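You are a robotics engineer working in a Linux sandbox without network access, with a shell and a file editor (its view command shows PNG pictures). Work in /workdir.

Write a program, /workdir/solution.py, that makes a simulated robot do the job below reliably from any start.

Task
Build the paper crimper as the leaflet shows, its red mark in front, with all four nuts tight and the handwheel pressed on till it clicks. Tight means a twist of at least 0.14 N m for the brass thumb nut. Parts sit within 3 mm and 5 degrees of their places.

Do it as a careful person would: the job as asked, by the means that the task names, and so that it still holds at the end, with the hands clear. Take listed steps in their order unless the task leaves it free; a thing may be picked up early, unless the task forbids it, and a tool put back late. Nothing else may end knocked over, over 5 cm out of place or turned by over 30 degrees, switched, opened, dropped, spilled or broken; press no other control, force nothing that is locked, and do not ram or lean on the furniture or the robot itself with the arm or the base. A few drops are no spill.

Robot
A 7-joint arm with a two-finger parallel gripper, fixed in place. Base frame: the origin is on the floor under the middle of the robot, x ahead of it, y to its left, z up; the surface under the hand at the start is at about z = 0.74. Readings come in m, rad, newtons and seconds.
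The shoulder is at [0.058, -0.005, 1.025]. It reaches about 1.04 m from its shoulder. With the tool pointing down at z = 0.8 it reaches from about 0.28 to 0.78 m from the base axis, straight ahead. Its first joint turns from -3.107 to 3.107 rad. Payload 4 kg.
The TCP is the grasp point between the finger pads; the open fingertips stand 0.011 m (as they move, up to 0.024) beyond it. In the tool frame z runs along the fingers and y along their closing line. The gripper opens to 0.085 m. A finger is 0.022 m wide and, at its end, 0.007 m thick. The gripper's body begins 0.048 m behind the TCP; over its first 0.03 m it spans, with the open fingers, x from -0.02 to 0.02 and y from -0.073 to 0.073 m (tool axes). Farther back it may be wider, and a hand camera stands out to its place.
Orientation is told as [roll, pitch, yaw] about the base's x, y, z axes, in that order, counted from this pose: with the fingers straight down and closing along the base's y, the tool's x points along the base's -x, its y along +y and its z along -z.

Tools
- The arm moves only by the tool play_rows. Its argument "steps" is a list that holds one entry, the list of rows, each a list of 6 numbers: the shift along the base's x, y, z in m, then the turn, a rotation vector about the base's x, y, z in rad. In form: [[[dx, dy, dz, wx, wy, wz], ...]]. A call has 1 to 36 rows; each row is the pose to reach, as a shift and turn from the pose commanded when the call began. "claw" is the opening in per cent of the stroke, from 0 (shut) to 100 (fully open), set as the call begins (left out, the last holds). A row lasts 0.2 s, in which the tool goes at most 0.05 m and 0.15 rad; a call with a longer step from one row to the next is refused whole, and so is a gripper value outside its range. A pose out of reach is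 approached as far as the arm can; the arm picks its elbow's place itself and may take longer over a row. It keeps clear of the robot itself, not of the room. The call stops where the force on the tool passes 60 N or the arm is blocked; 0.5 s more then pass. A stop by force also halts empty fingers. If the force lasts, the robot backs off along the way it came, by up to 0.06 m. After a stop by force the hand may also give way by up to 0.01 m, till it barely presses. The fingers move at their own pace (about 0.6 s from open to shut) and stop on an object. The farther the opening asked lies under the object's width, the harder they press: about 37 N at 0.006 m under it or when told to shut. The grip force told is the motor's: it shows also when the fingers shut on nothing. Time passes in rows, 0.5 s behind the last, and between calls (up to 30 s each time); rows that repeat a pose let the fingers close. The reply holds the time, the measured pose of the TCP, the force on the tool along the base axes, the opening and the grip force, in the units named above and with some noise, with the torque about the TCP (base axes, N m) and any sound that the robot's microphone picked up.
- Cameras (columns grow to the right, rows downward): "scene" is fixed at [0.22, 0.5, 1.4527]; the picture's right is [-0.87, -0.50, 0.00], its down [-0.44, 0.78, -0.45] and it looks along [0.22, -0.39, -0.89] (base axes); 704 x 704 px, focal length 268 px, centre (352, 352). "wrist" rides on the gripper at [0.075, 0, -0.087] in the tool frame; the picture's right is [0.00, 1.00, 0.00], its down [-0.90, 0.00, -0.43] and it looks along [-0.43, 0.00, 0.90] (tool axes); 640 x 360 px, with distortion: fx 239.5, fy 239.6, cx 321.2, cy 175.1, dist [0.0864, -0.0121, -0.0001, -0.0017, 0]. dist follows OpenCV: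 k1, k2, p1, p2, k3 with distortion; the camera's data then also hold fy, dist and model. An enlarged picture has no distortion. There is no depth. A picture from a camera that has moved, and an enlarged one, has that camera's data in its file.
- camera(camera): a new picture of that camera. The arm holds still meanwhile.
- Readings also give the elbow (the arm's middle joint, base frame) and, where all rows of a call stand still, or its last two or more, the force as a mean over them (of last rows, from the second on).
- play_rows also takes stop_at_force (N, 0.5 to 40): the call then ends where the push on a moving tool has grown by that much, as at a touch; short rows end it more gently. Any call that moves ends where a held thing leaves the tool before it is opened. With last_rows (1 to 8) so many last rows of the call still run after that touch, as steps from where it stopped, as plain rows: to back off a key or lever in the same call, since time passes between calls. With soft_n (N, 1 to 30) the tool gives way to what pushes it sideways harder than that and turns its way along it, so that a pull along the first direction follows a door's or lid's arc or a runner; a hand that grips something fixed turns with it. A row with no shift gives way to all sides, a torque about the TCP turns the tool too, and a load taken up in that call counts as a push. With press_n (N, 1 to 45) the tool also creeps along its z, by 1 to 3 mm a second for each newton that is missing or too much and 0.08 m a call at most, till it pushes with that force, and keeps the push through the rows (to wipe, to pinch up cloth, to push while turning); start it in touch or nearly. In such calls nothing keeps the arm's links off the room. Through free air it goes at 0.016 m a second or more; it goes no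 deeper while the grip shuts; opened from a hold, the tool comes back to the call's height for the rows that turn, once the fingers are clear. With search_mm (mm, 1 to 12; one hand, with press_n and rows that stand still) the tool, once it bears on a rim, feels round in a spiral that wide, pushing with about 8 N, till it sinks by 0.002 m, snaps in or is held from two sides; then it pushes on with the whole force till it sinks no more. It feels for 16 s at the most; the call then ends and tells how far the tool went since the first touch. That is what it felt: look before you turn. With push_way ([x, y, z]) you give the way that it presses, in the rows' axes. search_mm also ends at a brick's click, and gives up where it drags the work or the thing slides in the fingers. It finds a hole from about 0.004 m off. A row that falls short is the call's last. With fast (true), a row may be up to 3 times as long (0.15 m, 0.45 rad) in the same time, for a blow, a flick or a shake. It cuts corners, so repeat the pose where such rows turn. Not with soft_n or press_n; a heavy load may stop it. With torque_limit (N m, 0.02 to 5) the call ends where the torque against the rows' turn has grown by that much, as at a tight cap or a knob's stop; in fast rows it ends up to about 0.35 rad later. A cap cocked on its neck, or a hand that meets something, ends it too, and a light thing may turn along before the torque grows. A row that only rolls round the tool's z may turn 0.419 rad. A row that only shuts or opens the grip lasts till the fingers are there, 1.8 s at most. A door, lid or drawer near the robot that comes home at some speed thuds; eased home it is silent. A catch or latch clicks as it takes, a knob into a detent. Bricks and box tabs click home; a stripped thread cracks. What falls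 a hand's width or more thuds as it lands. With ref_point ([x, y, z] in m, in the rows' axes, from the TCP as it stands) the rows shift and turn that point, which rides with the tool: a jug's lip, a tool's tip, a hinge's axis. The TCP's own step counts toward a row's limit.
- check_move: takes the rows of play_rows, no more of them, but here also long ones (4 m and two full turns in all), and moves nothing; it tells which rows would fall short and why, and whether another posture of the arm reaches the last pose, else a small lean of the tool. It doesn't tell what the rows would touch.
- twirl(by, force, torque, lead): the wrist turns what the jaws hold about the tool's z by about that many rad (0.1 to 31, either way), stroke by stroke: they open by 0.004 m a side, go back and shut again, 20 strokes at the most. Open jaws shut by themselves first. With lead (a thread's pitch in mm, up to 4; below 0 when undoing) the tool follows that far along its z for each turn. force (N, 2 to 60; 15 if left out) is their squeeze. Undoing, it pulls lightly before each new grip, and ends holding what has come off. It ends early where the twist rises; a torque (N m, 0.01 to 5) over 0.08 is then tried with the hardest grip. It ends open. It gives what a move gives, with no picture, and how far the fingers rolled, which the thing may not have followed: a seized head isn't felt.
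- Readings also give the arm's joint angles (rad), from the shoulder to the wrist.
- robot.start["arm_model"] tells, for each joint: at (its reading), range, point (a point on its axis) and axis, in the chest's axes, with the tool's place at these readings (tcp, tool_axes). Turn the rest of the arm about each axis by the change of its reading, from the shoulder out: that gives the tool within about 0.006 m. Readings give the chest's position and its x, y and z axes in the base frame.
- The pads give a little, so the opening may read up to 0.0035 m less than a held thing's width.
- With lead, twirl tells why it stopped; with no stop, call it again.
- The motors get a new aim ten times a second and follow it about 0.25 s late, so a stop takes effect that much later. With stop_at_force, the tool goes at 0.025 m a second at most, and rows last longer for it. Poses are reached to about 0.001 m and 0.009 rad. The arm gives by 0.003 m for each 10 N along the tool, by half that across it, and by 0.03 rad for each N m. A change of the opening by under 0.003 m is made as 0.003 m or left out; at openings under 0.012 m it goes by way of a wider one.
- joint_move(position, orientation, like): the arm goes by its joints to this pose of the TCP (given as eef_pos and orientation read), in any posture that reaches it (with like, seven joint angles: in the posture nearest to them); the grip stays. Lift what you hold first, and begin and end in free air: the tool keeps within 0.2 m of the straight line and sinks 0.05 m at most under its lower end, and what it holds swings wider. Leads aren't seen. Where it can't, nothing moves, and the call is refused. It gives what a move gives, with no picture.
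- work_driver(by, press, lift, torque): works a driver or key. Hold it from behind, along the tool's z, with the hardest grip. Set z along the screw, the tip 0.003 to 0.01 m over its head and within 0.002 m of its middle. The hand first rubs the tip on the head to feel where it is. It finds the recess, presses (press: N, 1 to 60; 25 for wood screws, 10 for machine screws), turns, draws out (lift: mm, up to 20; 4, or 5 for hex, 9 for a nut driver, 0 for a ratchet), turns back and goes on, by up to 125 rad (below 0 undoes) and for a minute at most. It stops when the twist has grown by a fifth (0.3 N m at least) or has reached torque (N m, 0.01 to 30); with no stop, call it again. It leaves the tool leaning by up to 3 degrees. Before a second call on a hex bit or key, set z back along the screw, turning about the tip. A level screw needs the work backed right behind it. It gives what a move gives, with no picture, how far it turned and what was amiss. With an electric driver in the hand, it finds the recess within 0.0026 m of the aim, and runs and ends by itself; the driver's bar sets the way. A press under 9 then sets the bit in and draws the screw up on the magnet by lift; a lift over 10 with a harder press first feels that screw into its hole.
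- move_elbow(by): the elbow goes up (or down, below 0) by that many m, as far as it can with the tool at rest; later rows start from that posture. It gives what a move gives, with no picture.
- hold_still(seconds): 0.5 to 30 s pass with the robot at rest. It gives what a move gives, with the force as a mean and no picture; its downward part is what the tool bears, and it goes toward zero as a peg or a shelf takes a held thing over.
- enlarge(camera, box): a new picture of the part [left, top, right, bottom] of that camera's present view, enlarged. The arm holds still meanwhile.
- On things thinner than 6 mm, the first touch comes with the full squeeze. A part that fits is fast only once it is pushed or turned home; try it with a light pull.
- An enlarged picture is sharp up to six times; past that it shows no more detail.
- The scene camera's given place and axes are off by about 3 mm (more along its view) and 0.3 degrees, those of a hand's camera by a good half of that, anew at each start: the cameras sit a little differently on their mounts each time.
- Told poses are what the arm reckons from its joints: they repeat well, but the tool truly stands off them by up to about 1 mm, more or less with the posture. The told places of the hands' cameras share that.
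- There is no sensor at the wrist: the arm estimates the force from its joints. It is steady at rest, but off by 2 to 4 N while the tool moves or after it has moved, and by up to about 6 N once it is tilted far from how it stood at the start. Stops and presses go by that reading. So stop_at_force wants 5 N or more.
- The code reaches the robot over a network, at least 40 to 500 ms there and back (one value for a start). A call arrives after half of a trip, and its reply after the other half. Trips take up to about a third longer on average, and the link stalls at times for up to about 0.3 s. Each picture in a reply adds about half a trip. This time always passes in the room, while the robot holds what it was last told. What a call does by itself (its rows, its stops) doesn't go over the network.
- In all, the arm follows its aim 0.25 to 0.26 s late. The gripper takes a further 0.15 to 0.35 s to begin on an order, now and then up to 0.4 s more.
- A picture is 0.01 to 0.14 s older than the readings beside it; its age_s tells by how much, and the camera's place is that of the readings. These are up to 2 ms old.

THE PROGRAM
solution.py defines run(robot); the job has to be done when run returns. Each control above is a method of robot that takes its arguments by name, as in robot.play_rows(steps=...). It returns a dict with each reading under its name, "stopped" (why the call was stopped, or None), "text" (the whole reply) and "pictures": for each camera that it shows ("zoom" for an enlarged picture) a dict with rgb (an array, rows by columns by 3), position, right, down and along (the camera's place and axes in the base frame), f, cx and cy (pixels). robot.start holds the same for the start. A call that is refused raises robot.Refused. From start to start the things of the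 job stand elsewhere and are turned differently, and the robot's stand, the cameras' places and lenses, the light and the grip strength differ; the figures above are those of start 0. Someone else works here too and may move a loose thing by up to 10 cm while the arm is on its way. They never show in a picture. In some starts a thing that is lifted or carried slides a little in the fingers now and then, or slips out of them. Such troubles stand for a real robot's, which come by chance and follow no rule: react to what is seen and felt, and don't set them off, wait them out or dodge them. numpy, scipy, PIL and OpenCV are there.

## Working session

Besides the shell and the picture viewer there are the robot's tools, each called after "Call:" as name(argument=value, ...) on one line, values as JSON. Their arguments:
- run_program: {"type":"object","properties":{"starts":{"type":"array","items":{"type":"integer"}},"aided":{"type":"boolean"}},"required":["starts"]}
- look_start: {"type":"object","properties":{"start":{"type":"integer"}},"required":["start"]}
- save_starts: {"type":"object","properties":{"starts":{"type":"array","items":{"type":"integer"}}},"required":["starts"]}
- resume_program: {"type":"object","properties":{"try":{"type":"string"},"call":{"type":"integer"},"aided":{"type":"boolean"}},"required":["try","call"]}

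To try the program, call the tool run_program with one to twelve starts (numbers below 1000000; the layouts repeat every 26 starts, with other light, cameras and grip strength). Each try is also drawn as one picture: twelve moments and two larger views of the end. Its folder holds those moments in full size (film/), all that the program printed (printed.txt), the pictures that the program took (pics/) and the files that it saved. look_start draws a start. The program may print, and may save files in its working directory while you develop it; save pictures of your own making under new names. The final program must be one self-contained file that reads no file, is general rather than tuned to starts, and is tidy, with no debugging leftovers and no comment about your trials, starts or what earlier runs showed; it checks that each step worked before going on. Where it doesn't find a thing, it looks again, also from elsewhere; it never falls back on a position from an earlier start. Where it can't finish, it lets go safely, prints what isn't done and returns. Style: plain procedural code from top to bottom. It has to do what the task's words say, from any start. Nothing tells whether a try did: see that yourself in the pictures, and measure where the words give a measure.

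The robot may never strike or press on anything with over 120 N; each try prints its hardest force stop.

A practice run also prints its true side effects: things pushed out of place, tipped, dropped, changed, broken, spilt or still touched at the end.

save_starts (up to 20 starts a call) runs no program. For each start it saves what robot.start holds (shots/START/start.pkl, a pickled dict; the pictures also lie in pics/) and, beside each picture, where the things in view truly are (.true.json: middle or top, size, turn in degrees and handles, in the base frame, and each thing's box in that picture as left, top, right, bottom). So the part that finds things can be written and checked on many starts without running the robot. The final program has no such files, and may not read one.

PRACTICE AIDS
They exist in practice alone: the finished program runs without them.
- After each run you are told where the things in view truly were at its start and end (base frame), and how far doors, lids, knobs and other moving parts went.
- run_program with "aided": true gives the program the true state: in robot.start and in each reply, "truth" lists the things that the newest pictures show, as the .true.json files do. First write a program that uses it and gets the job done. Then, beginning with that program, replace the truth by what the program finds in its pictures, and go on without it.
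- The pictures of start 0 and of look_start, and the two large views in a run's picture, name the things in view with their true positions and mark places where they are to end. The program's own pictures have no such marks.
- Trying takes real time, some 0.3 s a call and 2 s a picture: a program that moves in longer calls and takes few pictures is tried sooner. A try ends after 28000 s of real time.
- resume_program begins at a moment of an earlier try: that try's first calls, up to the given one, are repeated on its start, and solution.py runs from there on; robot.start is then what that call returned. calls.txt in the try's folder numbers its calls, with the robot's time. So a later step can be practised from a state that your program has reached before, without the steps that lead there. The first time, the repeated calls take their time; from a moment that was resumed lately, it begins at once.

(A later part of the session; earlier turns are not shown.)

```bash
cd /workdir; cat src/e_look.py
```

```text
# ---------------------------------------------------------------- looking

ABOVE_FINGERS = [138, 0, 502, 205]
SURE = 0.45
STATIONS = [[(0, 135), (260, 135), (260, -60), (0, -60), (-260, -60), (-260, 135)],
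            [(-380, 220), (-380, 30), (-130, 40), (130, 40), (380, 30), (330, 220)]]
PAD_CORNERS = [((11, 0, -5), (11, 0, -37.5)), ((11, 6.6, -5), (11, 6.6, -37.5)), ((-11, 0, -5), (-11, 0, -37.5)),
               ((11, 0, -37.5), (11, 6.6, -37.5)), ((11, 0, -37.5), (-11, 0, -37.5)), ((6, 0, 0), (-6, 0, 0))]


def crimper(cell, base=None):
    """The base and the parts that are on it so far."""
    base = cell["base"] if base is None else base
    return [dict(kind="base", pose=base)] + [dict(kind=step["kind"], pose=base @ step["pose"]) for step in cell["built"]]


def solids_in(things):
    return [solid for thing in things for solid in solids_of(thing["kind"], thing["pose"])]


def shape_of(things):
    return dict(edges=np.vstack([placed_edges(SHAPES[thing["kind"]]["edges"], thing["pose"]) for thing in things]),
                solids=solids_in(things))


def wrist_view(cell, frame):
    picture = cell["robot"].enlarge(camera="wrist", box=frame)["pictures"]["zoom"]
    cell["tool"] = camera_pose(picture) @ inverse(cell["mount"])
    fingers = [solid for pose in finger_poses(cell["width"]) for solid in placed(FINGER, cell["tool"] @ pose)]
    return dict(make_view(picture, cell["correction"], fingers), cast=cell["cast"], tool=cell["tool"])


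def view_of(cell, points, margin):
    """An enlarged wrist picture of the points and a margin round them."""
    pixels, depth = project(dict(cell["lens"], camera=cell["tool"] @ cell["mount"]), points)
    margin = margin * cell["lens"]["f"] / np.median(depth)
    low, high = np.clip([pixels.min(axis=0) - margin, pixels.max(axis=0) + margin], 0, (640, 320))
    size = np.array([16, 9]) * np.clip(((high - low) / (16, 9)).max(), 6.7, 36)
    corner = np.clip((low + high - size) / 2, 0, (640, 360) - size)
    return wrist_view(cell, [int(v) for v in np.r_[corner, corner + size]])


def viewpoint(cell, target, distance, facing, ray=(0, -0.29, 1)):
    """A pose from which the wrist camera sees the target along its ray, as steeply as the arm can."""
    aim = cell["mount"] @ shift(distance * unit(np.array(ray)))
    tools = [tool_at((0, 0, 0), facing, -np.radians(lean) * Y) for lean in (10, 20, 0, 30, -10, 40)]
    tools = [shift(target - (tool @ aim)[:3, 3]) @ tool for tool in tools]
    return within_reach(cell, min(tools, key=lambda tool: max(6, reach_cost(cell, tool, 25))))


def best_sighting(view, kind, ground, extent, pitch, slack, reaches):
    found = [(SAME, 0)]
    for _, guess in sightings(view, kind, SAME, 180, ground, extent, pitch, 3):
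        pose, match = fit([view], SHAPES[kind], guess, slack, reaches=reaches)
        found.append((pose, match * colour_match(view, kind, pose)))
    return max(found, key=lambda pair: pair[1])


def find_mat(cell, picture):
    """Finds the mat and the base roughly in the scene picture; tells whether both showed."""
    view = make_view(picture)
    view["cast"] = colour_cast(view["image"], "cream")
    reaches = (12, 8, 6, 4, 3, 2, 2)
    mat, match = best_sighting(view, "mat", shift(TABLE_HEIGHT * Z), (1200, 1200), 8, (20, 20, 2, 0.2, 0.2, 5), reaches)
    if match < 0.2:
        return False
    cell["mat"] = mat @ turn(Z, 0 if mat[:2, 1] @ mat[:2, 3] > 0 else 180) @ shift(MAT[2] / 2 * Z)
    cell["base"], match = best_sighting(view, "base", cell["mat"], MAT[:2] / 2 + 80, 3, (8, 8, 2, 0.2, 0.2, 5), reaches[2:])
    cell["leaflet"] = find_leaflet(view, cell["mat"])
    return match > 0.2


def find_leaflet(view, mat):
    """The place behind the mat at which the leaflet's outline shows best."""
    field = cv2.GaussianBlur(np.dstack(edge_field(view["image"], 0.5, 0.02)), (0, 0), 1.0)
    edges = SHAPES["leaflet"]["edges"]
    spots = np.array(list(itertools.product(range(-160, 200, 6), range(172, 330, 5), [-MAT[2]])))
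    found = []
    for angle in range(-16, 17, 2):
        points = apply(mat, apply(turn(Z, angle), edges[:, :3]) + spots[:, None])
        pixels = project(view, points)[0]
        along = project(view, points + edges[:, 3:6] @ (mat @ turn(Z, angle))[:3, :3].T)[0] - pixels
        double = 2 * np.arctan2(along[..., 1], along[..., 0])
        score = (sample(field, pixels) * np.dstack([np.cos(double), np.sin(double)])).sum(2).mean(1)
        found.append((score.max(), mat @ shift(spots[score.argmax()]) @ turn(Z, angle)))
    return max(found, key=lambda pair: pair[0])[1]


def pads_shape(width):
    """The edges of the finger pads that the wrist camera sees, in the tool's frame."""
    ends = np.add(PAD_CORNERS, (0, width / 2, fingertip(width)))
    return dict(edges=np.vstack([line(*(pair * (1, side, 1)), X, -side * Y, spacing=1.5) for pair in ends for side in (-1, 1)]),
                solids=[])


def tool_as_seen(view, pads):
    """The tool's pose as the finger pads show it in the view."""
    tool, field = view["tool"], np.dstack(edge_field(view["image"], 2))
    points, _, along, _ = edges_in_sight(view, pads, tool, ())
    steps, found = np.arange(-7, 7.1, 0.3), []
    for depth in range(-12, 13):
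        offsets = np.array(list(itertools.product(steps, steps, [depth]))) @ view["camera"][:3, :3].T
        score = np.einsum("ijk,ik->j", sample(field, project(view, points[:, None] + offsets)[0]), doubled(along))
        found.append(fit([view], pads, tool, (5, 5, 5, 0.01, 0.01, 0.01), start=shift(offsets[score.argmax()]) @ tool, reaches=REACHES[-3:]))
    return max(found, key=lambda pair: pair[1])[0]


def solve_mount(cell, base_views, finger_view):
    """Corrects the wrist camera's place and the base's pose together; tells whether base and pads match."""
    base, pads, tool, finger_view = cell["base"], pads_shape(cell["width"]), finger_view["tool"], dict(finger_view, screens=[])
    correction = shift((tool - tool_as_seen(finger_view, pads))[:3, 3] @ finger_view["told"][:3, :3])
    prior = np.diag(np.r_[20, 20, 10, np.radians([0.1, 0.1, 10]), 1.5, 1.5, 3, np.radians([0.3, 0.3, 0.3])] ** -2.0)
    level = shift(base[:3, 3]) @ turn(Z, heading(base[:, 0]))
    for reach in (6, 6, 4) + REACHES + REACHES[-2:]:
        matrix, pull, weights = prior.copy(), prior @ np.r_[step_between(base, level), step_between(correction, SAME)], []
        for view, shape, pose, is_base in [(view, SHAPES["base"], base, 1) for view in base_views] + [(finger_view, pads, tool, 0)]:
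            view["camera"] = view["told"] @ correction
            points, ways, gaps, weight = match_edges(view, shape, pose, reach if is_base else 0.4)
            told = view["told"][:3, :3]
            rows = np.c_[is_base * ways, is_base * np.cross(points - base[:3, 3], ways),
                         -ways @ told, -np.cross(points - view["camera"][:3, 3], ways) @ told]
            trust = weight / edge_noise(view, pose, max(reach, 1.5) if is_base else 0.3) ** 2
            matrix += rows.T @ (rows * trust[:, None])
            pull += rows.T @ (trust * gaps)
            weights.append(weight)
        step = np.linalg.solve(matrix, pull)
        base, correction = nudged(base, step[:6]), nudged(correction, step[6:])
    cell.update(base=shift(base[:3, 3]) @ turn(Z, heading(base[:, 0])), correction=correction)
    log("calibration", np.concatenate(weights[:-1]).mean(), weights[-1].mean())  # DEV
    return np.concatenate(weights[:-1]).mean() > 0.45 and weights[-1].mean() > 0.62


def with_mark_in_front(views, base):
    """The base's pose, turned round if the red mark shows on its other side."""
    mark = np.array([[(x, -70, 0) for x in range(-25, 26, 5)]])

    def redness(pose):
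        return np.mean([tint_of(sample(view["image"], project(view, apply(pose, mark))[0]))[..., 0] for view in views])

    return max((base, base @ turn(Z, 180)), key=redness)


def calibrate(cell, views, finger_view):
    slack = (8, 8, 5, 0.1, 0.1, 2)
    guesses = likely_poses(views[1], SHAPES["base"], cell["base"], slack, 30, turns=12)
    rough, _ = max((fit(views, SHAPES["base"], guess, slack, reaches=(6, 4, 3, 2, 1.5, 1.5)) for guess in guesses),
                   key=lambda pair: pair[1])
    cell["base"] = with_mark_in_front(views, rough)
    matches = solve_mount(cell, views, finger_view)
    rise = cell["base"][2, 3] - PLATE[2] - cell["mat"][2, 3]
    cell["mat"] = shift(rise * Z) @ shift(cell["mat"][:3, 3]) @ turn(Z, heading(cell["mat"][:, 0]))
    cell["leaflet"] = shift(rise * Z) @ cell["leaflet"]
    spots = np.array([[(x, y, 0) for x in range(-340, 341, 20) for y in range(-140, 141, 20)]])
    spots = apply(cell["mat"], spots[:, distances(apply(cell["mat"], spots[0]), solids_of("base", cell["base"])) > 20])
    colours = [sample(view["image"], pixels)[inside(view, pixels)] for view in views for pixels in [project(view, spots)[0]]]
    cell["cast"] = colour_cast(np.vstack(colours), "mat")
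    return matches


def floor_under(cell, points):
    """The height of the plate, the mat or the table, whichever lies under each point."""
    height = np.full(np.shape(points)[:-1], cell["mat"][2, 3] - MAT[2])
    for frame, size in ((cell["mat"], MAT), (cell["base"], PLATE)):
        height = np.where((np.abs(apply(inverse(frame), points)[..., :2]) < size[:2] / 2).all(axis=-1), frame[2, 3], height)
    return height


def levelled(kind, pose):
    """The pose tipped into the nearest way in which the thing can lie on a level surface."""
    up = pose[2, :3]
    ups = [sign * axis for axis in (X, Y, Z) for sign in (-1, 1)]
    if "round" in SHAPES[kind]:
        ups = [Z, -Z, unit(up * (1, 1, 0))]
    nearest = pose[:3, :3] @ max(ups, key=lambda axis: axis @ up)
    return nudged(pose, np.r_[0, 0, 0, unit(np.cross(nearest, Z)) * np.radians(angle_between(nearest, Z))])


def unspun(kind, pose):
    """A round thing that lies is spun about its axis till its x points down."""
    if "round" in SHAPES[kind] and abs(pose[2, 2]) < 0.9:
        return pose @ turn(Z, heading(-pose[2, :2]))
    return pose


def along_sight(view, pose, rise):
    """The pose shifted along the line of sight till it is that much higher."""
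    ray = pose[:3, 3] - view["camera"][:3, 3]
    return shift(ray * rise / ray[2]) @ pose


def locate(cell, view, kind, guess, screens):
    """The thing as it shows at about the guess; lying level on the floor, unless another pose matches clearly better."""
    shape = SHAPES[kind]
    free, _ = fit([view], shape, guess, (4, 4, 3, 10, 10, 8), screens=screens, reaches=REACHES[2:])
    free = right_way_round(view, kind, free, screens)
    level = resting(kind, levelled(kind, free), floor_under(cell, free[:3, 3]) + shape.get("perch", 0))
    level = along_sight(view, shift((free - level)[2, 3] * Z) @ level, (level - free)[2, 3])
    level, _ = fit([view], shape, level, (3, 3, 0.03, 0.01, 0.01, 5), screens=screens, reaches=REACHES[2:])
    corners = corners_of(solids_of(kind, free))
    floor = floor_under(cell, corners)
    clearance = corners[:, 2].min() - floor.max()
    free = along_sight(view, free, max(0, -clearance) if np.ptp(floor) == 0 else 0)
    things = [dict(kind=kind, pose=unspun(kind, pose), score=evidence(view, kind, pose, screens)) for pose in (level, free)]
    things[1]["score"] -= 0.1 * (clearance > 8)
    return things[0] if things[0]["score"] > things[1]["score"] - (0.03 if np.ptp(floor) else 0.12) else things[1]


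def overlap(a, b):
    """Whether two things seen would take up the same room."""
    if np.linalg.norm(a["pose"][:3, 3] - b["pose"][:3, 3]) > 230:
        return False
    for one, other in ((a, b), (b, a)):
        core = 0.7 * SHAPES[one["kind"]]["edges"][::3, :3] * np.array([[[0.0]], [[0.5]], [[1.0]]])
        if distances(apply(one["pose"], core.reshape(-1, 3)), solids_of(other["kind"], other["pose"])).min() < 0:
            return True
    return False


def identify(cell, view, kind, guess, span, screens, enough):
    """The thing as it shows within the span round the guess, with the evidence for it as its score."""
    shape = SHAPES[kind]
    best = locate(cell, view, kind, guess, screens)
    if best["score"] < enough or "ends differ" in shape:
        slack, axes = ((0, 0, 0, 0, 0, 6), SAME) if "round" in shape else ((0, 0, 0, 20, 8, 4), guess)
        for pose, handicap in [(guess, 0), (guess @ OVERTURNED, 0.03)][:1 + ("ends differ" in shape)]:
            for start in likely_poses(view, shape, pose, slack, span, axes, screens, 12 if "round" in shape else 50):
                thing = locate(cell, view, kind, start, screens)
                best = thing if thing["score"] - handicap > best["score"] else best
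    return best


def hints(cell, views, kind, rest, period, known):
    """Views and poses that may show a loose thing, best first; none where the known things or the leaflet show."""
    solids, found = solids_in(known) + solids_of("leaflet", cell["leaflet"]), []
    for view in views:
        for score, pose in sightings(view, kind, rest, period, cell["mat"], MAT[:2] / 2 + 170, SHAPES[kind]["pitch"], 14):
            pose = along_sight(view, pose, floor_under(cell, pose[:3, 3]) - cell["mat"][2, 3])
            if not hidden(pose[None, :3, 3], view["camera"][:3, 3], solids, -1)[0]:
                found.append((score, view, pose))
    return [entry[1:] for entry in sorted(found, key=lambda entry: -entry[0])]


def things_in(cell, views, wanted):
    """The loose things that the views show best, at most the wanted number of each kind.

    One that a close look has failed to bear out before counts for less.
    """
    built, things = crimper(cell), []
    screens = solids_in(built)
    for kind, count in wanted.items():
        found = []
        for rest, period in SHAPES[kind]["rests"]:
            for view, guess in hints(cell, views, kind, rest, period, built + things)[:4 * count + 4]:
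                sure = [thing for thing in found if thing["score"] > SURE]
                if any(overlap(dict(kind=kind, pose=guess), other) for other in built + things + sure):
                    continue
                if len(sure) < count and colour_match(view, kind, guess, screens) > 0.3:
                    thing = identify(cell, view, kind, guess, 20 if "roller" in kind else 10, screens, 0.65)
                    pixels = project(view, apply(thing["pose"], SHAPES[kind]["edges"][:, :3]))[0]
                    thing["score"] *= inside(view, pixels).mean()
                    thing["score"] *= 0.5 ** any(other["kind"] == kind and overlap(thing, other) for other in cell["phantoms"])
                    rivals = [other for other in found if overlap(thing, other)]
                    if (thing["score"] > max([0.3] + [rival["score"] for rival in rivals])
                            and not any(overlap(thing, other) for other in built + things)):
                        found = [other for other in found if not overlap(thing, other)] + [thing]
            if sum(thing["score"] > SURE for thing in found) >= count:
                break
        things += sorted(found, key=lambda thing: -thing["score"])[:count]
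    return things


def get_bearings(cell, sweep):
    """Finds the mat, the leaflet and the base, and the wrist camera's true place on the hand.

    The arm is first swung aside by the sweep, if it may hide them.
    """
    if sweep:
        play(cell, [turn(Z, angle) @ cell["tool"] for angle in np.linspace(0, sweep, 30)])
    if not find_mat(cell, cell["robot"].camera(camera="scene")["pictures"]["scene"]):
        raise Trouble("the mat and the base were not found")
    middle, side, views = cell["base"][:3, 3], np.copysign(1, cell["last_joint"]), []
    for angle, distance in ((80, 285), (0, 250), (-80, 285)):
        travel(cell, viewpoint(cell, middle, distance, heading(middle) + side * angle), STROKE)
        views.append(wrist_view(cell, ABOVE_FINGERS))
    travel(cell, viewpoint(cell, middle, 270, heading(middle), (0, 0.2, 1)), 40)
    pads = np.vstack([apply(cell["tool"] @ pose, FINGER[0][0]) for pose in finger_poses(cell["width"])])
    if not calibrate(cell, views, view_of(cell, pads, 4)):
        raise Trouble("the base was not found")


def base_in(cell, views):
    """The base as the views show it at its last place or, failing that, near it; and how well it matches."""
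    before, whole = cell["base"], shape_of(crimper(cell, SAME))

    def refined(guess):
        guess = guess @ turn(Z, 0 if guess[:, 0] @ before[:, 0] > 0 else 180)
        guess, _ = fit(views, whole, guess, (8, 8, 0.1, 0.01, 0.01, 3), reaches=(8, 6, 4, 3, 2))
        return fit(views, SHAPES["base"], guess, (2, 2, 0.1, 0.01, 0.01, 1), screens=solids_in(crimper(cell, guess)[1:]),
                   reaches=REACHES[2:-2])

    found = [refined(before)]
    for view in views if found[0][1] < 0.35 else []:
        found += [refined(pose) for _, pose in sightings(view, "base", SAME, 180, cell["mat"], MAT[:2] / 2 + 120, 2.5, 3)]
        found += [refined(along_sight(view, pose, (before - pose)[2, 3])) for span in (40, 110)
                  for pose in likely_poses(view, whole, before, (0, 0, 0, 0, 0, span / 8), span, turns=20, most=2)]
    return max(found, key=lambda pair: pair[1])


def find_base(cell):
    """Finds the base afresh, wherever nearby it may have been pushed."""
    for distance in (360, 300, 320):
        before, views = cell["base"], []
        for angle in (-50, 50):
            travel(cell, viewpoint(cell, before[:3, 3], distance, heading(before[:, 3]) + angle))
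            views.append(wrist_view(cell, ABOVE_FINGERS))
            if cell["held"]:
                views[-1]["screens"] += solids_of(cell["held"]["kind"], held_pose(cell))
        cell["base"], match = base_in(cell, views)
        for view in views: show(view, "refind", [("base", cell["base"])], solids_in(crimper(cell)[1:]), f"{match:.2f} change {step_between(before, cell['base'])}")  # DEV
        if match > 0.21 and np.linalg.norm((cell["base"] - before)[:3, 3]) < 15:
            return
    raise Trouble("the base was not found again")


def holders_of(thing):
    """The cradles of a roller or the chocks of the wheel, as they stand at the start."""
    if "roller" in thing["kind"]:
        boxes = [box((0, -13, z - 6), (17, 13, z + 6)) for z in (-73, 73)]
    elif thing["kind"] == "handwheel":
        boxes = [box((13, y - 5, -9), (25, y + 5, 9)) for y in (-25, 25)]
    else:
        boxes = []
    return placed(boxes, thing["pose"])


def unbuilt(cell, kind):
    return KIT[kind] - sum(step["kind"] == kind for step in cell["built"])


def all_lie_loose(cell, kind):
    return sum(thing["kind"] == kind and thing["score"] > 0.35 for thing in cell["loose"]) == unbuilt(cell, kind)


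def survey(cell):
    """Looks all over the mat and round it, and from further off too while a part is missing."""
    wanted, views = {kind: unbuilt(cell, kind) for kind in KIT if unbuilt(cell, kind)}, []
    for stations in STATIONS:
        for x, y in stations:
            travel(cell, viewpoint(cell, apply(cell["mat"], (x, y, 0)), 350, heading(cell["mat"][:, 1])), STROKE)
            views.append(wrist_view(cell, ABOVE_FINGERS))
        mat, match = fit(views, SHAPES["mat"], cell["mat"] @ shift(-MAT[2] / 2 * Z), (6, 6, 0.01, 0.001, 0.001, 1),
                         reaches=(10, 8, 6, 4, 3, 2, 1.5, 1))
        if match > 0.3:
            cell["mat"] = mat @ shift(MAT[2] / 2 * Z)
        cell["loose"] = things_in(cell, views, wanted)
        if all(all_lie_loose(cell, kind) for kind in wanted):
            break
    if cell["holders"] is None:
        cell["holders"] = [solid for thing in cell["loose"] for solid in holders_of(thing)]
```

```bash
cd /workdir; cat src/f_plan.py src/g_pick.py
```

```text
# ---------------------------------------------------------------- the leaflet's steps
# entry: how far before its place a part first meets the crimper. way: how it goes on from there.
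# catch: over what distance it may then catch. thread: how much of the way it has to be screwed.
# short: how far from its place it may be let go. anchor: the part that it goes onto, if not the base.

def step_for(name, kind, pose, entry, **more):
    return dict(dict(name=name, kind=kind, pose=pose, entry=entry, way=-Z, catch=5, thread=0, short=0, anchor=None), **more)


SIDES = {"left": -1, "right": 1}
ENDS = {"front": -1, "rear": 1}
FRONT_TABLE = step_for("front feed table", "feed table", shift(0, -44, 20.5), PIN_TOP)
GOLD_ROLLER = step_for("gold roller", "gold roller", shift(0, 0, 58.5) @ ON_END, 21)
STEPS = [
    *(step_for(f"lower {side} block", "bearing block", shift(75 * x, 0, 16) @ turn(Z, 90), 86, catch=18)
      for side, x in SIDES.items()),
    step_for("silver roller", "silver roller", shift(0, 0, 26.5) @ ON_END, 21),
    FRONT_TABLE,
    step_for("rear feed table", "feed table", shift(0, 44, 20.5), PIN_TOP),
    *(step_for(f"upper {side} block", "bearing block", shift(75 * x, 0, 48) @ turn(Z, 90), 54, catch=18)
      for side, x in SIDES.items()),
    GOLD_ROLLER,
    *(step_for(f"{side} cap", "bearing cap", shift(75 * x, 0, 68) @ turn(Z, 90), 22, catch=18)
      for side, x in SIDES.items()),
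    *(step_for(f"{end} {side} nut", "thumb nut", shift(75 * x, 24 * y, 77.5), 14, thread=6, short=6)
      for side, x in SIDES.items() for end, y in ENDS.items()),
    step_for("handwheel", "handwheel", shift(105, 0, 58.5) @ ON_END, 14, way=-X, anchor=GOLD_ROLLER),
    *(step_for(f"{side} peg", "guide peg", shift(42 * x, -44, 48), 12, short=5.5, anchor=FRONT_TABLE)
      for side, x in SIDES.items()),
]


# ---------------------------------------------------------------- choosing a grasp
# A hold: the turns about the part's z from closing along its y, the width, half the size of what
# the pads touch, the points aimed at, how far the fingertips go past them, and a cost.

STEEPEST = 62
ALL_ROUND = range(0, 360, 15)
MIDDLE = [(0, 0, 0)]
HOLDS = {
    "bearing block": [((0, 180), 16, (35, 16), MIDDLE, (0, -5), 0),
                      ((90, 270), 70, (8, 16), [(0, 0, 0), (0, 0, 8)], (5, 2, -1), 1.5)],
    "bearing cap": [((90, 270), 70, (8, 4), MIDDLE, (2.5, 1, 0, -1, -2, -3.5, -5), 0),
                    ((0, 180), 16, (35, 4), [(0, 0, 0), (-27, 0, 0), (27, 0, 0)], (2.5, 1, -1, -3), 1.5)],
    "feed table": [((0, 180), 40, (58, 20.5), MIDDLE, (-6, -11, -13.5), 0)],
    "silver roller": [(ALL_ROUND, 31, (0, 66), MIDDLE, (8, 5), 0)],
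    "gold roller": [(ALL_ROUND, 31, (0, 66), MIDDLE, (8, 5), 0)],
    "thumb nut": [(ALL_ROUND, 22, (0, 5.5), MIDDLE, (2.5, 0, -2.5), 0)],
    "handwheel": [(ALL_ROUND, 50, (0, 7), MIDDLE, (8, 5, 2), 0)],
    "guide peg": [(ALL_ROUND, 14, (0, 7), [(0, 0, 0), (0, 0, 3)], (4.5, 2, 0), 0),
                  (ALL_ROUND, 14, (0, 7), [(0, 0, -3), (0, 0, -6)], (2, 0, -1.5, -3), 1)],
}


@functools.lru_cache
def grasps(kind):
    """Every way to hold a part: the tool's pose in the part's frame, the width, and a cost."""
    found = []
    for angles, width, (x, z), aims, pasts, cost in HOLDS[kind]:
        face = np.array(list(itertools.product(np.linspace(-x, x, 15), [0], np.linspace(-z, z, 15))))
        spins = [turn(Z, angle) for angle in angles]
        for aim, past, lean in itertools.product(aims, pasts, range(0, 360, 5)):
            tool = shift(aim) @ turn(Y, lean) @ OVERTURNED @ shift((past - fingertip(width)) * Z)
            touched = apply(inverse(tool), face)
            bite = min(16, fingertip(width) - touched[np.abs(touched[:, 0]) < 10, 2].min())
            if bite > 3.5:
                found += [dict(grasp=spin @ tool, width=width, cost=cost + 12 / bite) for spin in spins]
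    return found


def alike_poses(kind, pose):
    """The poses in which the part would look the same."""
    spins = [turn(Z, angle) for angle in (ALL_ROUND if "round" in SHAPES[kind] else (0, 180))]
    flips = [SAME] if kind == "bearing block" or "ends differ" in SHAPES[kind] else [SAME, OVERTURNED]
    return [pose @ flip @ spin for flip in flips for spin in spins]


def obstacles(cell, but=None):
    leaflet = [(corners, planes - (0, 0, 0, 10)) for corners, planes in solids_of("leaflet", cell["leaflet"])]
    return solids_in(crimper(cell) + [thing for thing in cell["loose"] if thing is not but]) + cell["holders"] + leaflet


def room_cost(cell, tool, width, gaps, solids, least):
    """How cramped the hand is at the pose, with the best of the gaps beside the part; and that gap."""
    tool = within_reach(cell, tool)
    shut = apply(tool, hand_points(width))
    options = [(np.inf, None)]
    for gap in gaps:
        points = np.vstack([shut, apply(tool, hand_points(min(STROKE, width + gap)))])
        low = points[points[:, 2] < cell["base"][2, 3] + 2]
        if (low[:, 2] - floor_under(cell, low) < 1).any():
            continue
        points = np.vstack([points, points[points[:, 2] < cell["base"][2, 3] + STUD_TOP] + 12 * Z])
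        room = distances(points, solids, 10.0).min()
        if room > least:
            options.append((6 / (room + 1 - least) + 6 / gap, gap))
        if room == 10:
            break
    return min(options, key=lambda option: option[0])


def near(solids, point):
    return [solid for solid in solids if distances(point[None], [solid], 250.0)[0] < 250]


def tilt_cost(tools):
    tilt = np.degrees(np.arccos(np.clip(-tools[..., 2, 2], -1, 1)))
    return np.where(tilt <= STEEPEST, (tilt / 22) ** 2 + tilt / 30, np.inf)


def best_goal(cell, option, goals, solids, known):
    """Of the goals the one to which a part so held is best brought: the cost, the goal, the gap to let go."""
    best = np.inf, None, None
    tools = np.array(goals) @ option["grasp"]
    for goal, tool, cost in zip(goals, tools, tilt_cost(tools)):
        if cost < best[0]:
            facts = known.setdefault((tool.round(2) + 0.0).tobytes(), {})
            if "reach" not in facts:
                facts["reach"] = reach_cost(cell, tool, 3)
            if cost + facts["reach"] + 2 < best[0]:
                if "room" not in facts:
                    facts["room"], facts["gap"] = room_cost(cell, tool, option["width"], (8, 4), solids, 0.2)
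                best = min(best, (cost + facts["reach"] + facts["room"], goal, facts["gap"]), key=lambda entry: entry[0])
    return best


def clear_of_floor(cell, tools, widths):
    """For which of the tool's poses the corners of the fingertips stay off the floor."""
    clear = np.ones(len(tools), bool)
    for x, y in itertools.product((-11, 11), (-0.5, 0.5)):
        corners = np.einsum("nij,nj->ni", tools[:, :3], np.c_[0 * widths + x, y * widths, fingertip(widths), 0 * widths + 1])
        clear &= corners[:, 2] > floor_under(cell, corners)
    return clear


def plan_for(cell, thing, start, goals, most_lean, limit=40):
    """A good way to take the thing from the start to one of the goals; None if all cost over the limit."""
    solids = obstacles(cell, thing)
    here, there = near(solids, start[:3, 3]), near(solids, goals[0][:3, 3])
    options = grasps(thing["kind"])
    tools, widths, costs = (np.array([option[key] for option in options]) for key in ("grasp", "width", "cost"))
    least_after = np.min([tilt_cost(goal @ tools) for goal in goals], axis=0)
    least_before = np.where(clear_of_floor(cell, start @ tools, widths), tilt_cost(start @ tools) + costs, np.inf)
    best, known = None, {}
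    for rank, i in enumerate(np.argsort(least_before + least_after)):
        if least_before[i] + least_after[i] + 3 + (rank / 300 if best else 0) >= limit:
            break
        before = least_before[i] + reach_cost(cell, start @ tools[i], most_lean)
        if before + least_after[i] + 2.5 < limit:
            after, goal, release = best_goal(cell, options[i], goals, there, known)
            if before + after + 1.2 < limit:
                cost, gap = room_cost(cell, start @ tools[i], options[i]["width"], (14, 7), here, 1.0)
                if before + after + cost < limit:
                    limit = before + after + cost
                    best = dict(options[i], thing=thing, cost=limit, goal=goal, gap=gap, release=release)
    return best


def free_spot(cell, thing):
    """A place where the mat is clear and handy."""
    spots = apply(cell["mat"], list(itertools.product(range(-290, 291, 10), range(-90, 91, 10), [6])))
    room = distances(spots, obstacles(cell, thing), 120.0)
    return spots[np.argmax(room - 0.2 * np.abs(np.linalg.norm(spots[:, :2], axis=1) - 540))]


def by_way_of_mat(cell, thing, seats, limit):
    """A way to set the thing down so that it can be taken to a seat from there for less than the limit.

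    One that leans on something may be set down as it leans, to settle by itself. If the fingers
    have no room otherwise, it is let go just above the mat.
    """
    kind, spot, height = thing["kind"], shift(free_spot(cell, thing)), cell["mat"][2, 3]
    rests = SHAPES[kind]["rests"][:2] + [(shift(-thing["pose"][:3, 3]) @ thing["pose"], 360)]
    for above, (rest, period) in itertools.product((0, 4), rests):
        stops = [alike_poses(kind, resting(kind, spot @ turn(Z, angle) @ rest, height + above)) for angle in range(0, period, 30)]
        while stops:
            plan = plan_for(cell, thing, thing["pose"], sum(stops, []), 14, 50)
            if not plan:
                break
            if plan_for(cell, thing, resting(kind, levelled(kind, plan["goal"]), height), seats, 3, limit):
                return plan
            stops = [poses for poses in stops if not any(pose is plan["goal"] for pose in poses)]
    return None


def choose_plan(cell, step, thing):
    """How to get the thing onto the crimper: at once, or by first setting it down nearby."""
    seats = alike_poses(step["kind"], shift(step["short"] * Z) @ cell["base"] @ step["pose"])
    direct = plan_for(cell, thing, thing["pose"], seats, 3)
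    detour = None
    if not direct or direct["cost"] > 18:
        detour = by_way_of_mat(cell, thing, seats, direct["cost"] - 8 if direct else 36)
    return dict(detour or direct, direct=not detour) if detour or direct else None


# ---------------------------------------------------------------- picking up and setting down

SQUEEZE = 8


def look_closely(cell, thing, span):
    """Measures a loose thing from where the hand is; it may have toppled since it was last seen."""
    kind, screens = thing["kind"], solids_in(crimper(cell) + [other for other in cell["loose"] if other is not thing])
    view = view_of(cell, corners_of(solids_of(kind, thing["pose"]) + solids_of(kind, thing["pose"] @ OVERTURNED)), span + 4)
    seen = identify(cell, view, kind, thing["pose"], span, screens, 0.7)
    if seen["score"] < 0.5:
        nearby = [other for other in things_in(cell, [view], {kind: 1}) if np.linalg.norm((other["pose"] - thing["pose"])[:3, 3]) < 25]
        seen = max([seen] + nearby, key=lambda other: other["score"] + 0.1 * (other is seen))
    show(view, "look", [(seen["kind"], seen["pose"])], screens, f"{seen['score']:.2f} moved {step_between(thing['pose'], seen['pose'])[:3]}")  # DEV
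    if seen["score"] < 0.27:
        cell["phantoms"].append(dict(thing))
        raise Trouble(f"the {kind} is not where it was")
    thing.update(seen)


def between_pads(kind, grip):
    """A part's pose in the hand once the pads have squared it up and centred it."""
    across = grip[1, :3]
    if "round" in SHAPES[kind]:
        square = unit(across * (1, 1, 0))
    else:
        square = np.round(across)
    square = grip[:3, :3] @ square
    return nudged(grip, np.r_[0, -grip[1, 3], 0, np.cross(square, Y)])


def pick_up(cell, plan):
    """Takes the plan's thing; gives False, with the hand above it, if it no longer lies as planned."""
    thing, width, planned = plan["thing"], plan["width"], plan["thing"]["pose"]
    opening = min(STROKE, width + plan["gap"])
    grasp = within_reach(cell, planned @ plan["grasp"])
    top = corners_of(solids_of(thing["kind"], planned))[:, 2].max()
    back = (top + 22 - apply(grasp, fingertip(opening) * Z)[2]) / -grasp[2, 2]
    travel(cell, within_reach(cell, grasp @ shift(-back * Z)), opening)
    look_closely(cell, thing, 6)
    change = step_between(planned, thing["pose"])
    if "round" in SHAPES[thing["kind"]]:
        change[3:] = unit(np.cross(planned[:3, 2], thing["pose"][:3, 2])) * np.radians(angle_between(planned[:3, 2], thing["pose"][:3, 2]))
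    if np.linalg.norm(change[:3]) > 4 or np.linalg.norm(change[3:]) > 0.2:
        return False
    thing["pose"] = nudged(planned, change)
    grasp = within_reach(cell, thing["pose"] @ plan["grasp"])
    for left, pace in ((back - 16, 5), (4, 4), (0, 2)):
        if not feel_to(cell, grasp @ shift(-left * Z), pace, 10) and not is_at(cell, grasp, 2.5):
            raise Trouble(f"the fingers met something on the way to the {thing['kind']}")
    grip = between_pads(thing["kind"], inverse(cell["tool"]) @ thing["pose"])
    set_opening(cell, width - SQUEEZE)
    cell["held"] = dict(kind=thing["kind"], grip=grip, width=width, origin=thing["pose"])
    if not holding(cell):
        raise Trouble(f"the fingers missed the {thing['kind']}")
    cell["loose"] = [other for other in cell["loose"] if other is not thing]
    if not feel_to(cell, shift(thing.get("way out", 15 * Z)) @ cell["tool"], 5, 20):
        raise Trouble(f"the {thing['kind']} did not come free")
    return True


def measure_grip(cell):
    """Looks at the part in the hand and tells how surely it showed; a slide is believed the less, the longer."""
    kind = cell["held"]["kind"]
    if not holding(cell):
        raise Trouble(f"the {kind} slipped out of the fingers")
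    view = view_of(cell, corners_of(solids_of(kind, held_pose(cell))), 12)
    shape, tool, guess, slack = SHAPES[kind], cell["tool"], held_pose(cell), (3, 0.2, 3, 0.3, 10, 0.3)
    poses = [fit([view], shape, guess, (0.6, 0.2, 0.3, 0.3, 1, 0.3), tool, reaches=REACHES[4:])[0]]
    for start in [shift(-sag * Z) @ guess for sag in (0, 5, 10)] + likely_poses(view, shape, guess, slack, 10, tool, turns=24):
        poses.append(fit([view], shape, guess, slack, tool, start=start, reaches=REACHES[1:])[0])
    slides = [np.linalg.norm(step_between(guess, pose) * (1, 1, 1, 20, 20, 20)) for pose in poses]
    scores = [edge_evidence(view, kind, pose, benefit=0.5) - 0.07 * np.sqrt(min(slide, 5)) for pose, slide in zip(poses, slides)]
    pose = poses[np.argmax(scores)]
    show(view, "grip", [(kind, pose)], (), f"{max(scores):.2f} #{np.argmax(scores)} change {step_between(cell['held']['grip'], inverse(tool) @ pose) * (1, 1, 1, 57.3, 57.3, 57.3)}")  # DEV
    cell["held"]["grip"] = inverse(tool) @ pose
    return max(scores)


def let_go(cell, gap):
    """Opens the fingers by the gap and draws them back off the part."""
    part = dict(kind=cell["held"]["kind"], pose=held_pose(cell), score=1.0)
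    set_opening(cell, cell["held"]["width"] + gap)
    cell["held"] = None
    draw_back(cell)
    return part


def set_down(cell, goal):
    travel(cell, within_reach(cell, shift(20 * Z) @ goal @ inverse(cell["held"]["grip"])))
    measure_grip(cell)
    tool = goal @ inverse(cell["held"]["grip"])
    if feel_to(cell, shift(3 * Z) @ tool, 5, 8):
        feel_to(cell, shift(-1 * Z) @ tool, 1, 5)
    cell["loose"].append(let_go(cell, 10))


def roominess(cell, thing):
    return distances(apply(thing["pose"], SHAPES[thing["kind"]]["edges"][::4, :3]), obstacles(cell, thing)).min()


def look_over(cell, thing):
    spot = thing["pose"][:3, 3]
    travel(cell, raised(cell, viewpoint(cell, spot, 200, heading(spot), (0, -0.15, 1))), STROKE)
    look_closely(cell, thing, 10)


def fetch(cell, step, things):
    """Picks up one of the things, held so that it can be put on; gives the plan for that."""
    for thing in sorted(things, key=lambda thing: -roominess(cell, thing) - 50 * (thing["score"] > SURE)):
        look_over(cell, thing)
        for _ in range(6):
            plan = choose_plan(cell, step, thing)
            log("plan", plan and {k: v for k, v in plan.items() if k in ("width", "cost", "gap", "release", "direct")})  # DEV
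            if not plan:
                break
            if pick_up(cell, plan):
                if plan["direct"]:
                    return plan
                set_down(cell, plan["goal"])
                thing = cell["loose"][-1]
                look_over(cell, thing)
    raise Trouble(f"no {step['kind']} was found that the hand can take")
```

```bash
cd /workdir; cat src/h_put.py src/i_run.py
```

```text
# ---------------------------------------------------------------- putting parts on
# A seat is the pose on the base that the held part is to take.

TWIST = 0.2  # N m, with a margin over what counts as tight
TWIRL = 7.8  # rad that a nut is turned before the hand is centred on it again
PITCH = 1


def tool_for(cell, step, seat, left):
    """The tool's pose when the held part has so far left to go to its seat."""
    return cell["base"] @ shift(-left * step["way"]) @ seat @ inverse(cell["held"]["grip"])


def left_to_go(cell, step, seat):
    return (seat - inverse(cell["base"]) @ held_pose(cell))[:3, 3] @ step["way"]


def bring(cell, step, seat, left, pace, force):
    goal = tool_for(cell, step, seat, left)
    return feel_to(cell, goal, pace, force, pivot=(goal @ cell["held"]["grip"])[:3, 3])


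def measure_seat(cell, step, seat):
    """Looks past the held part at what it goes onto; gives the seat as that shows it, if it does."""
    above = raised(cell, tool_for(cell, step, seat, step["entry"] + 10))
    inward = np.copysign(60, above[:3, 1] @ (cell["base"] - above)[:3, 3])
    travel(cell, within_reach(cell, raised(cell, above @ shift(-45, inward, 0))))
    anchor, spot = step["anchor"], seat[:3, 3] - step["entry"] * step["way"]
    posts = [foot + height * Z for feet, height in ((STUDS, STUD_TOP), (PINS, PIN_TOP)) for foot in feet]
    posts = sorted(posts, key=lambda post: np.linalg.norm(post - spot))[:4]
    view = view_of(cell, apply(cell["base"], posts + [spot, spot * (1, 1, 0)]), 14)
    held, parts = solids_of(cell["held"]["kind"], held_pose(cell)), crimper(cell)
    screens = held + solids_in(parts[1:])
    base, match = fit([view], SHAPES["base"], cell["base"], (0.7, 0.7, 0.4, 0.01, 0.01, 0.2), screens=screens, reaches=REACHES[2:])
    show(view, "base", [("base", base)], screens, f"{match:.2f} change {step_between(cell['base'], base) * (1, 1, 1, 57.3, 57.3, 57.3)}")  # DEV
    if anchor:
        view = view_of(cell, apply(base, [spot - 12 * Z]), 30)
        screens = held + solids_in(part for part, built in zip(parts[1:], cell["built"]) if built is not anchor)
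        pose, second = fit([view], SHAPES[anchor["kind"]], base @ anchor["pose"], (0.5, 0.5, 0.05, 0.01, 0.01, 0.2),
                           screens=screens, reaches=REACHES[3:])
        show(view, "anchor", [(anchor["kind"], pose)], screens, f"{second:.2f} change {step_between(base @ anchor['pose'], pose) * (1, 1, 1, 57.3, 57.3, 57.3)}")  # DEV
        seat = shift(apply(inverse(base) @ pose @ inverse(anchor["pose"]), step["pose"][:3, 3]) - seat[:3, 3]) @ seat
        match = max(match, second - 0.15)
    if match < 0.25:
        return None
    cell["base"] = base
    return seat


def line_up(cell, step, seat):
    """Brings the held part to just before where it meets the crimper."""
    entry = step["entry"]
    travel(cell, within_reach(cell, raised(cell, tool_for(cell, step, seat, entry + 10))))
    if measure_grip(cell) < 0.3 and cell["tries"] < 3:
        raise Trouble(f"the {step['kind']} sits askew in the fingers")
    if room_cost(cell, tool_for(cell, step, seat, step["short"]), cell["held"]["width"], [4], obstacles(cell), -1.5)[1] is None:
        raise Trouble(f"the {step['kind']} has slid too far in the fingers")
    if np.linalg.norm((tool_for(cell, step, seat, entry + 10) - cell["tool"])[:3, 3]) > 12:
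        if not bring(cell, step, seat, entry + 10, 5, 10):
            raise Trouble(f"something is in the way of the {step['name']}")
        measure_grip(cell)
    for left in (entry + 5, entry + 1.5):
        bring(cell, step, seat, left, 2, 8)
    log("lined up", (inverse(cell["base"]) @ held_pose(cell) - seat)[:3, 3])  # DEV


def wiggle(cell, step, seat):
    """Circles and twists a part that has caught, pressing it on lightly."""
    left, poses = left_to_go(cell, step, seat), []
    for i, spoke in enumerate(np.tile(spokes(step["way"], 7), (5, 1))):
        off = shift((0.7 + 0.045 * i) * spoke) @ seat @ turn(step["way"] @ seat[:3, :3], 1.3 * np.sin(1.45 * i))
        poses.append(tool_for(cell, step, off, left - min(1.6, 0.4 * (i + 1))))
    play(cell, [within_reach(cell, pose) for pose in poses + [tool_for(cell, step, seat, left - 1.6)]])


def feel_for_hole(cell, step, seat):
    """Has the arm feel round with a part that has caught, and push it on when it sinks."""
    play(cell, [cell["tool"]] * 2, press_n=10, search_mm=2.5, push_way=(cell["base"][:3, :3] @ step["way"]).tolist())


def slide_on(cell, step, seat):
    """Slides the lined-up part on, slowly where it may catch; tells whether it went all the way."""
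    free, end = step["entry"] - step["catch"], step["thread"]
    stages = [(free + 7, 1.2, 8), (free, 1, 8), (end + 4, 4, 12), (end - 5, 0.8, 6)]
    for remedy in (None, wiggle, feel_for_hole, wiggle, feel_for_hole):
        if remedy:
            remedy(cell, step, seat)
        for left, pace, force in stages:
            if left < left_to_go(cell, step, seat) - 2:
                if not bring(cell, step, seat, left, pace, force) or left_to_go(cell, step, seat) > left + 2.5:
                    break
        log("left", left_to_go(cell, step, seat), (inverse(cell["base"]) @ held_pose(cell) - seat)[:3, 3], cell["force"])  # DEV
        if not holding(cell) or left_to_go(cell, step, seat) < step["short"] + 3.5:
            return holding(cell) and (left_to_go(cell, step, seat) > end - 3.5 or step["kind"] == "handwheel")
    return False


def press_home(cell, step, seat):
    """Presses the wheel on, harder each time; tells whether it has clicked or withstands a light pull."""
    for force in (10, 16, 22):
        if not clicked(cell):
            bring(cell, step, seat, -2 - force / 2.5, 0.5, force)
    return clicked(cell) or not bring(cell, step, seat, 6, 1, 7)


def clicked(cell):
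    return any("snap" in sound or "click" in sound for sound in cell["heard"])


def put_on(cell, step, plan):
    seat = shift(-step["short"] * Z) @ inverse(cell["base"]) @ plan["goal"]
    for _ in range(3):
        measured = measure_seat(cell, step, seat)
        if measured is None:
            find_base(cell)
            continue
        line_up(cell, step, measured)
        cell["heard"] = []
        if slide_on(cell, step, measured) and (step["kind"] != "handwheel" or press_home(cell, step, measured)):
            cell["wheel fast"] = step["kind"] == "handwheel"
            let_go(cell, plan["release"])
            return
        if not holding(cell) or not bring(cell, step, measured, step["entry"] + 10, 4, 20):
            break
    raise Trouble(f"the {step['name']} did not go on")


def near_its_place(cell, step, view):
    """The step's part as it shows best in the view: at its place, on the way there or, a roller, askew on top."""
    kind, shape, screens, found = step["kind"], SHAPES[step["kind"]], solids_in(crimper(cell)), []
    seat, way = cell["base"] @ step["pose"], cell["base"][:3, :3] @ step["way"]
    guesses = [(shift(-left * way) @ seat, left > step["thread"]) for left in range(0, int(step["entry"]) + 1, 3)]
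    if "roller" in kind:
        for end, yaw in itertools.product((-75, 75), range(-8, 9, 2)):
            askew = shift(end * X) @ turn(Z, yaw) @ turn(Y, np.copysign(4, end)) @ shift(-end * X)
            guesses.append((cell["base"] @ shift(step["pose"][:3, 3]) @ askew @ ON_END, True))
    for guess, amiss in guesses:
        pose, _ = fit([view], shape, guess, (0.6, 0.6, 1, 1, 1, 1), screens=screens, reaches=REACHES[3:])
        pose = right_way_round(view, kind, pose, screens)
        left = (seat - pose)[:3, 3] @ way
        found.append({"kind": kind, "pose": pose, "score": evidence(view, kind, pose, screens) - 0.1 * amiss,
                      "left": left, "way out": (left - step["entry"] - 5) * way})
    part = max(found, key=lambda part: part["score"])  # DEV
    show(view, "check", [(kind, part["pose"])], screens, f"{part['score']:.2f} left {part['left']:.1f} off {step_between(seat, part['pose']) * (1, 1, 1, 57.3, 57.3, 57.3)} {np.array([p['score'] for p in found])}")  # DEV
    return max(found, key=lambda part: part["score"])


def find_on_crimper(cell, step):
    """Looks for the step's part near its place, from other sides too while in doubt; None if it doesn't show."""
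    seat, way, found = cell["base"] @ step["pose"], cell["base"][:3, :3] @ step["way"], []
    corners = corners_of(solids_of(step["kind"], seat))
    for angle in (None, -50, 50):
        if angle:
            travel(cell, raised(cell, viewpoint(cell, seat[:3, 3], 220, heading(seat[:, 3]) + angle)), STROKE)
        view = view_of(cell, np.vstack([corners, corners - (step["entry"] if angle else step["thread"]) * way]), 10)
        found.append(near_its_place(cell, step, view))
        if found[-1]["score"] > SURE:
            break
    part = max(found, key=lambda part: part["score"])
    return part if part["score"] > 0.2 else None


def is_on(cell, step, part):
    if not part or angle_between(part["pose"][:3, 2], (cell["base"] @ step["pose"])[:3, 2]) > (2.5 if "roller" in step["kind"] else 10):
        return False
    return part["left"] < step["thread"] + 4 and (step["kind"] != "handwheel" or cell["wheel fast"])


def tighten(cell, step):
    """Stands the hand upright round the nut on its stud and turns it till the twist is reached.

    A stop that comes before the end of the thread counts only if it comes twice running.
    """
    middle = apply(cell["base"], step["pose"][:3, 3] + (fingertip(22) - 0.5) * Z)
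    travel(cell, within_reach(cell, tool_at(middle + 22 * Z, stance(cell, cell["tool"])[0])), 32)
    stops = []
    for count in range(1, 13):
        upright = tool_at(middle, stance(cell, cell["tool"], cell["last_joint"])[0])
        if not feel_to(cell, upright, 2, 8) and not is_at(cell, upright, 2.5):
            raise Trouble(f"the fingers met something on the way to the {step['name']}")
        stops.append(command(cell, "twirl", by=TWIRL, lead=PITCH, force=15, torque=TWIST) or "")
        log("twirl", stops[-1], cell["robot"].last["text"].splitlines()[12:15], "off", cell["tool"][:3, 3] - middle)  # DEV
        if stops[-1] and (count * TWIRL / (2 * np.pi) * PITCH > step["thread"] or any(stops[-2:-1])):
            break
    draw_back(cell)
    nut = find_on_crimper(cell, step)
    if "torque asked" not in stops[-1] or not nut or nut["left"] > 3:
        raise Trouble(f"the {step['name']} is not tight")


# ---------------------------------------------------------------- the job

def new_cell(robot):
    start = robot.start
    wrist = start["pictures"]["wrist"]
    cell = dict(robot=robot, held=None, built=[], loose=[], phantoms=[], holders=None, heard=[], correction=SAME, cast=np.zeros(2),
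                shoulder=1000 * np.add(start["arm_model"]["point"][1], start["chest position"]),
                lens=dict(f=wrist["f"], centre=np.array([wrist["cx"], wrist["cy"]])))
    cell["wheel fast"] = False
    take_in(cell, start)
    cell["mount"] = inverse(cell["tool"]) @ camera_pose(wrist)
    return cell


def free_hand(cell):
    """Empties and raises the hand after a mishap; a part that it still holds is put back."""
    if holding(cell) and feel_to(cell, raised(cell, cell["tool"]), 5, 20):
        try:
            set_down(cell, cell["held"]["origin"])
        except Trouble:
            if holding(cell):
                feel_to(cell, shift(-150 * Z) @ cell["tool"], 3, 6)
    cell["held"] = None
    if cell["width"] < STROKE - 2:
        set_opening(cell, cell["width"] + 8)
    if raised(cell, cell["tool"])[2, 3] > cell["tool"][2, 3] + 1:
        feel_to(cell, cell["tool"] @ shift(-20 * Z), 5, 15)
        feel_to(cell, raised(cell, cell["tool"]), 5, 20)


def attempt(cell, step, tries):
    """One try at a step; after earlier tries, it first looks where everything now is."""
    cell["tries"], part = tries, None
    if tries:
        free_hand(cell)
        find_base(cell)
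        part = find_on_crimper(cell, step)
    if (tries and not (part and part["score"] > SURE)) or not cell["loose"]:
        survey(cell)
        part = None if all_lie_loose(cell, step["kind"]) else part
        for t in cell["loose"]: log("   ", t["kind"], ps(t["pose"]), round(t["score"], 2))  # DEV
    if not is_on(cell, step, part):
        things = [part] if part else [thing for thing in cell["loose"] if thing["kind"] == step["kind"]]
        put_on(cell, step, fetch(cell, step, things))
        part = find_on_crimper(cell, step)
        if not is_on(cell, step, part):
            raise Trouble(f"the {step['name']} is not in its place")
    if step["thread"]:
        tighten(cell, step)


def persist(action, ways):
    """Tries the action in one way after the other till it goes through."""
    for way in ways:
        try:
            return action(way)
        except (Trouble, ValueError, cv2.error) as trouble:
            mishap = trouble
            print("TROUBLE", len(CELL[0]['built']), trouble if isinstance(trouble, Trouble) else _tb.format_exc()); checkpoint(CELL[0], f"{len(CELL[0]['built'])}t{CELL[0]['robot'].n}")  # DEV
    raise Trouble(mishap)


def run(robot):
    robot = Spy(robot)  # DEV
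    cell = new_cell(robot)
    CELL[0] = cell  # DEV
    try:
        persist(functools.partial(get_bearings, cell), (0, -60, 110, -50))
        for step in STEPS:
            checkpoint(cell, len(cell["built"])); log("=====", step["name"])  # DEV
            persist(functools.partial(attempt, cell, step), range(7))
            cell["built"].append(step)
        print("The paper crimper is built.")
    except Trouble as trouble:
        print(f"Stopped because {trouble}. Not done:", ", ".join(step["name"] for step in STEPS[len(cell["built"]):]))
    if "base" in cell:
        with contextlib.suppress(Trouble):
            free_hand(cell)
            play(cell, leg(cell, cell["tool"], within_reach(cell, shift(80 * Z) @ cell["tool"])))
```

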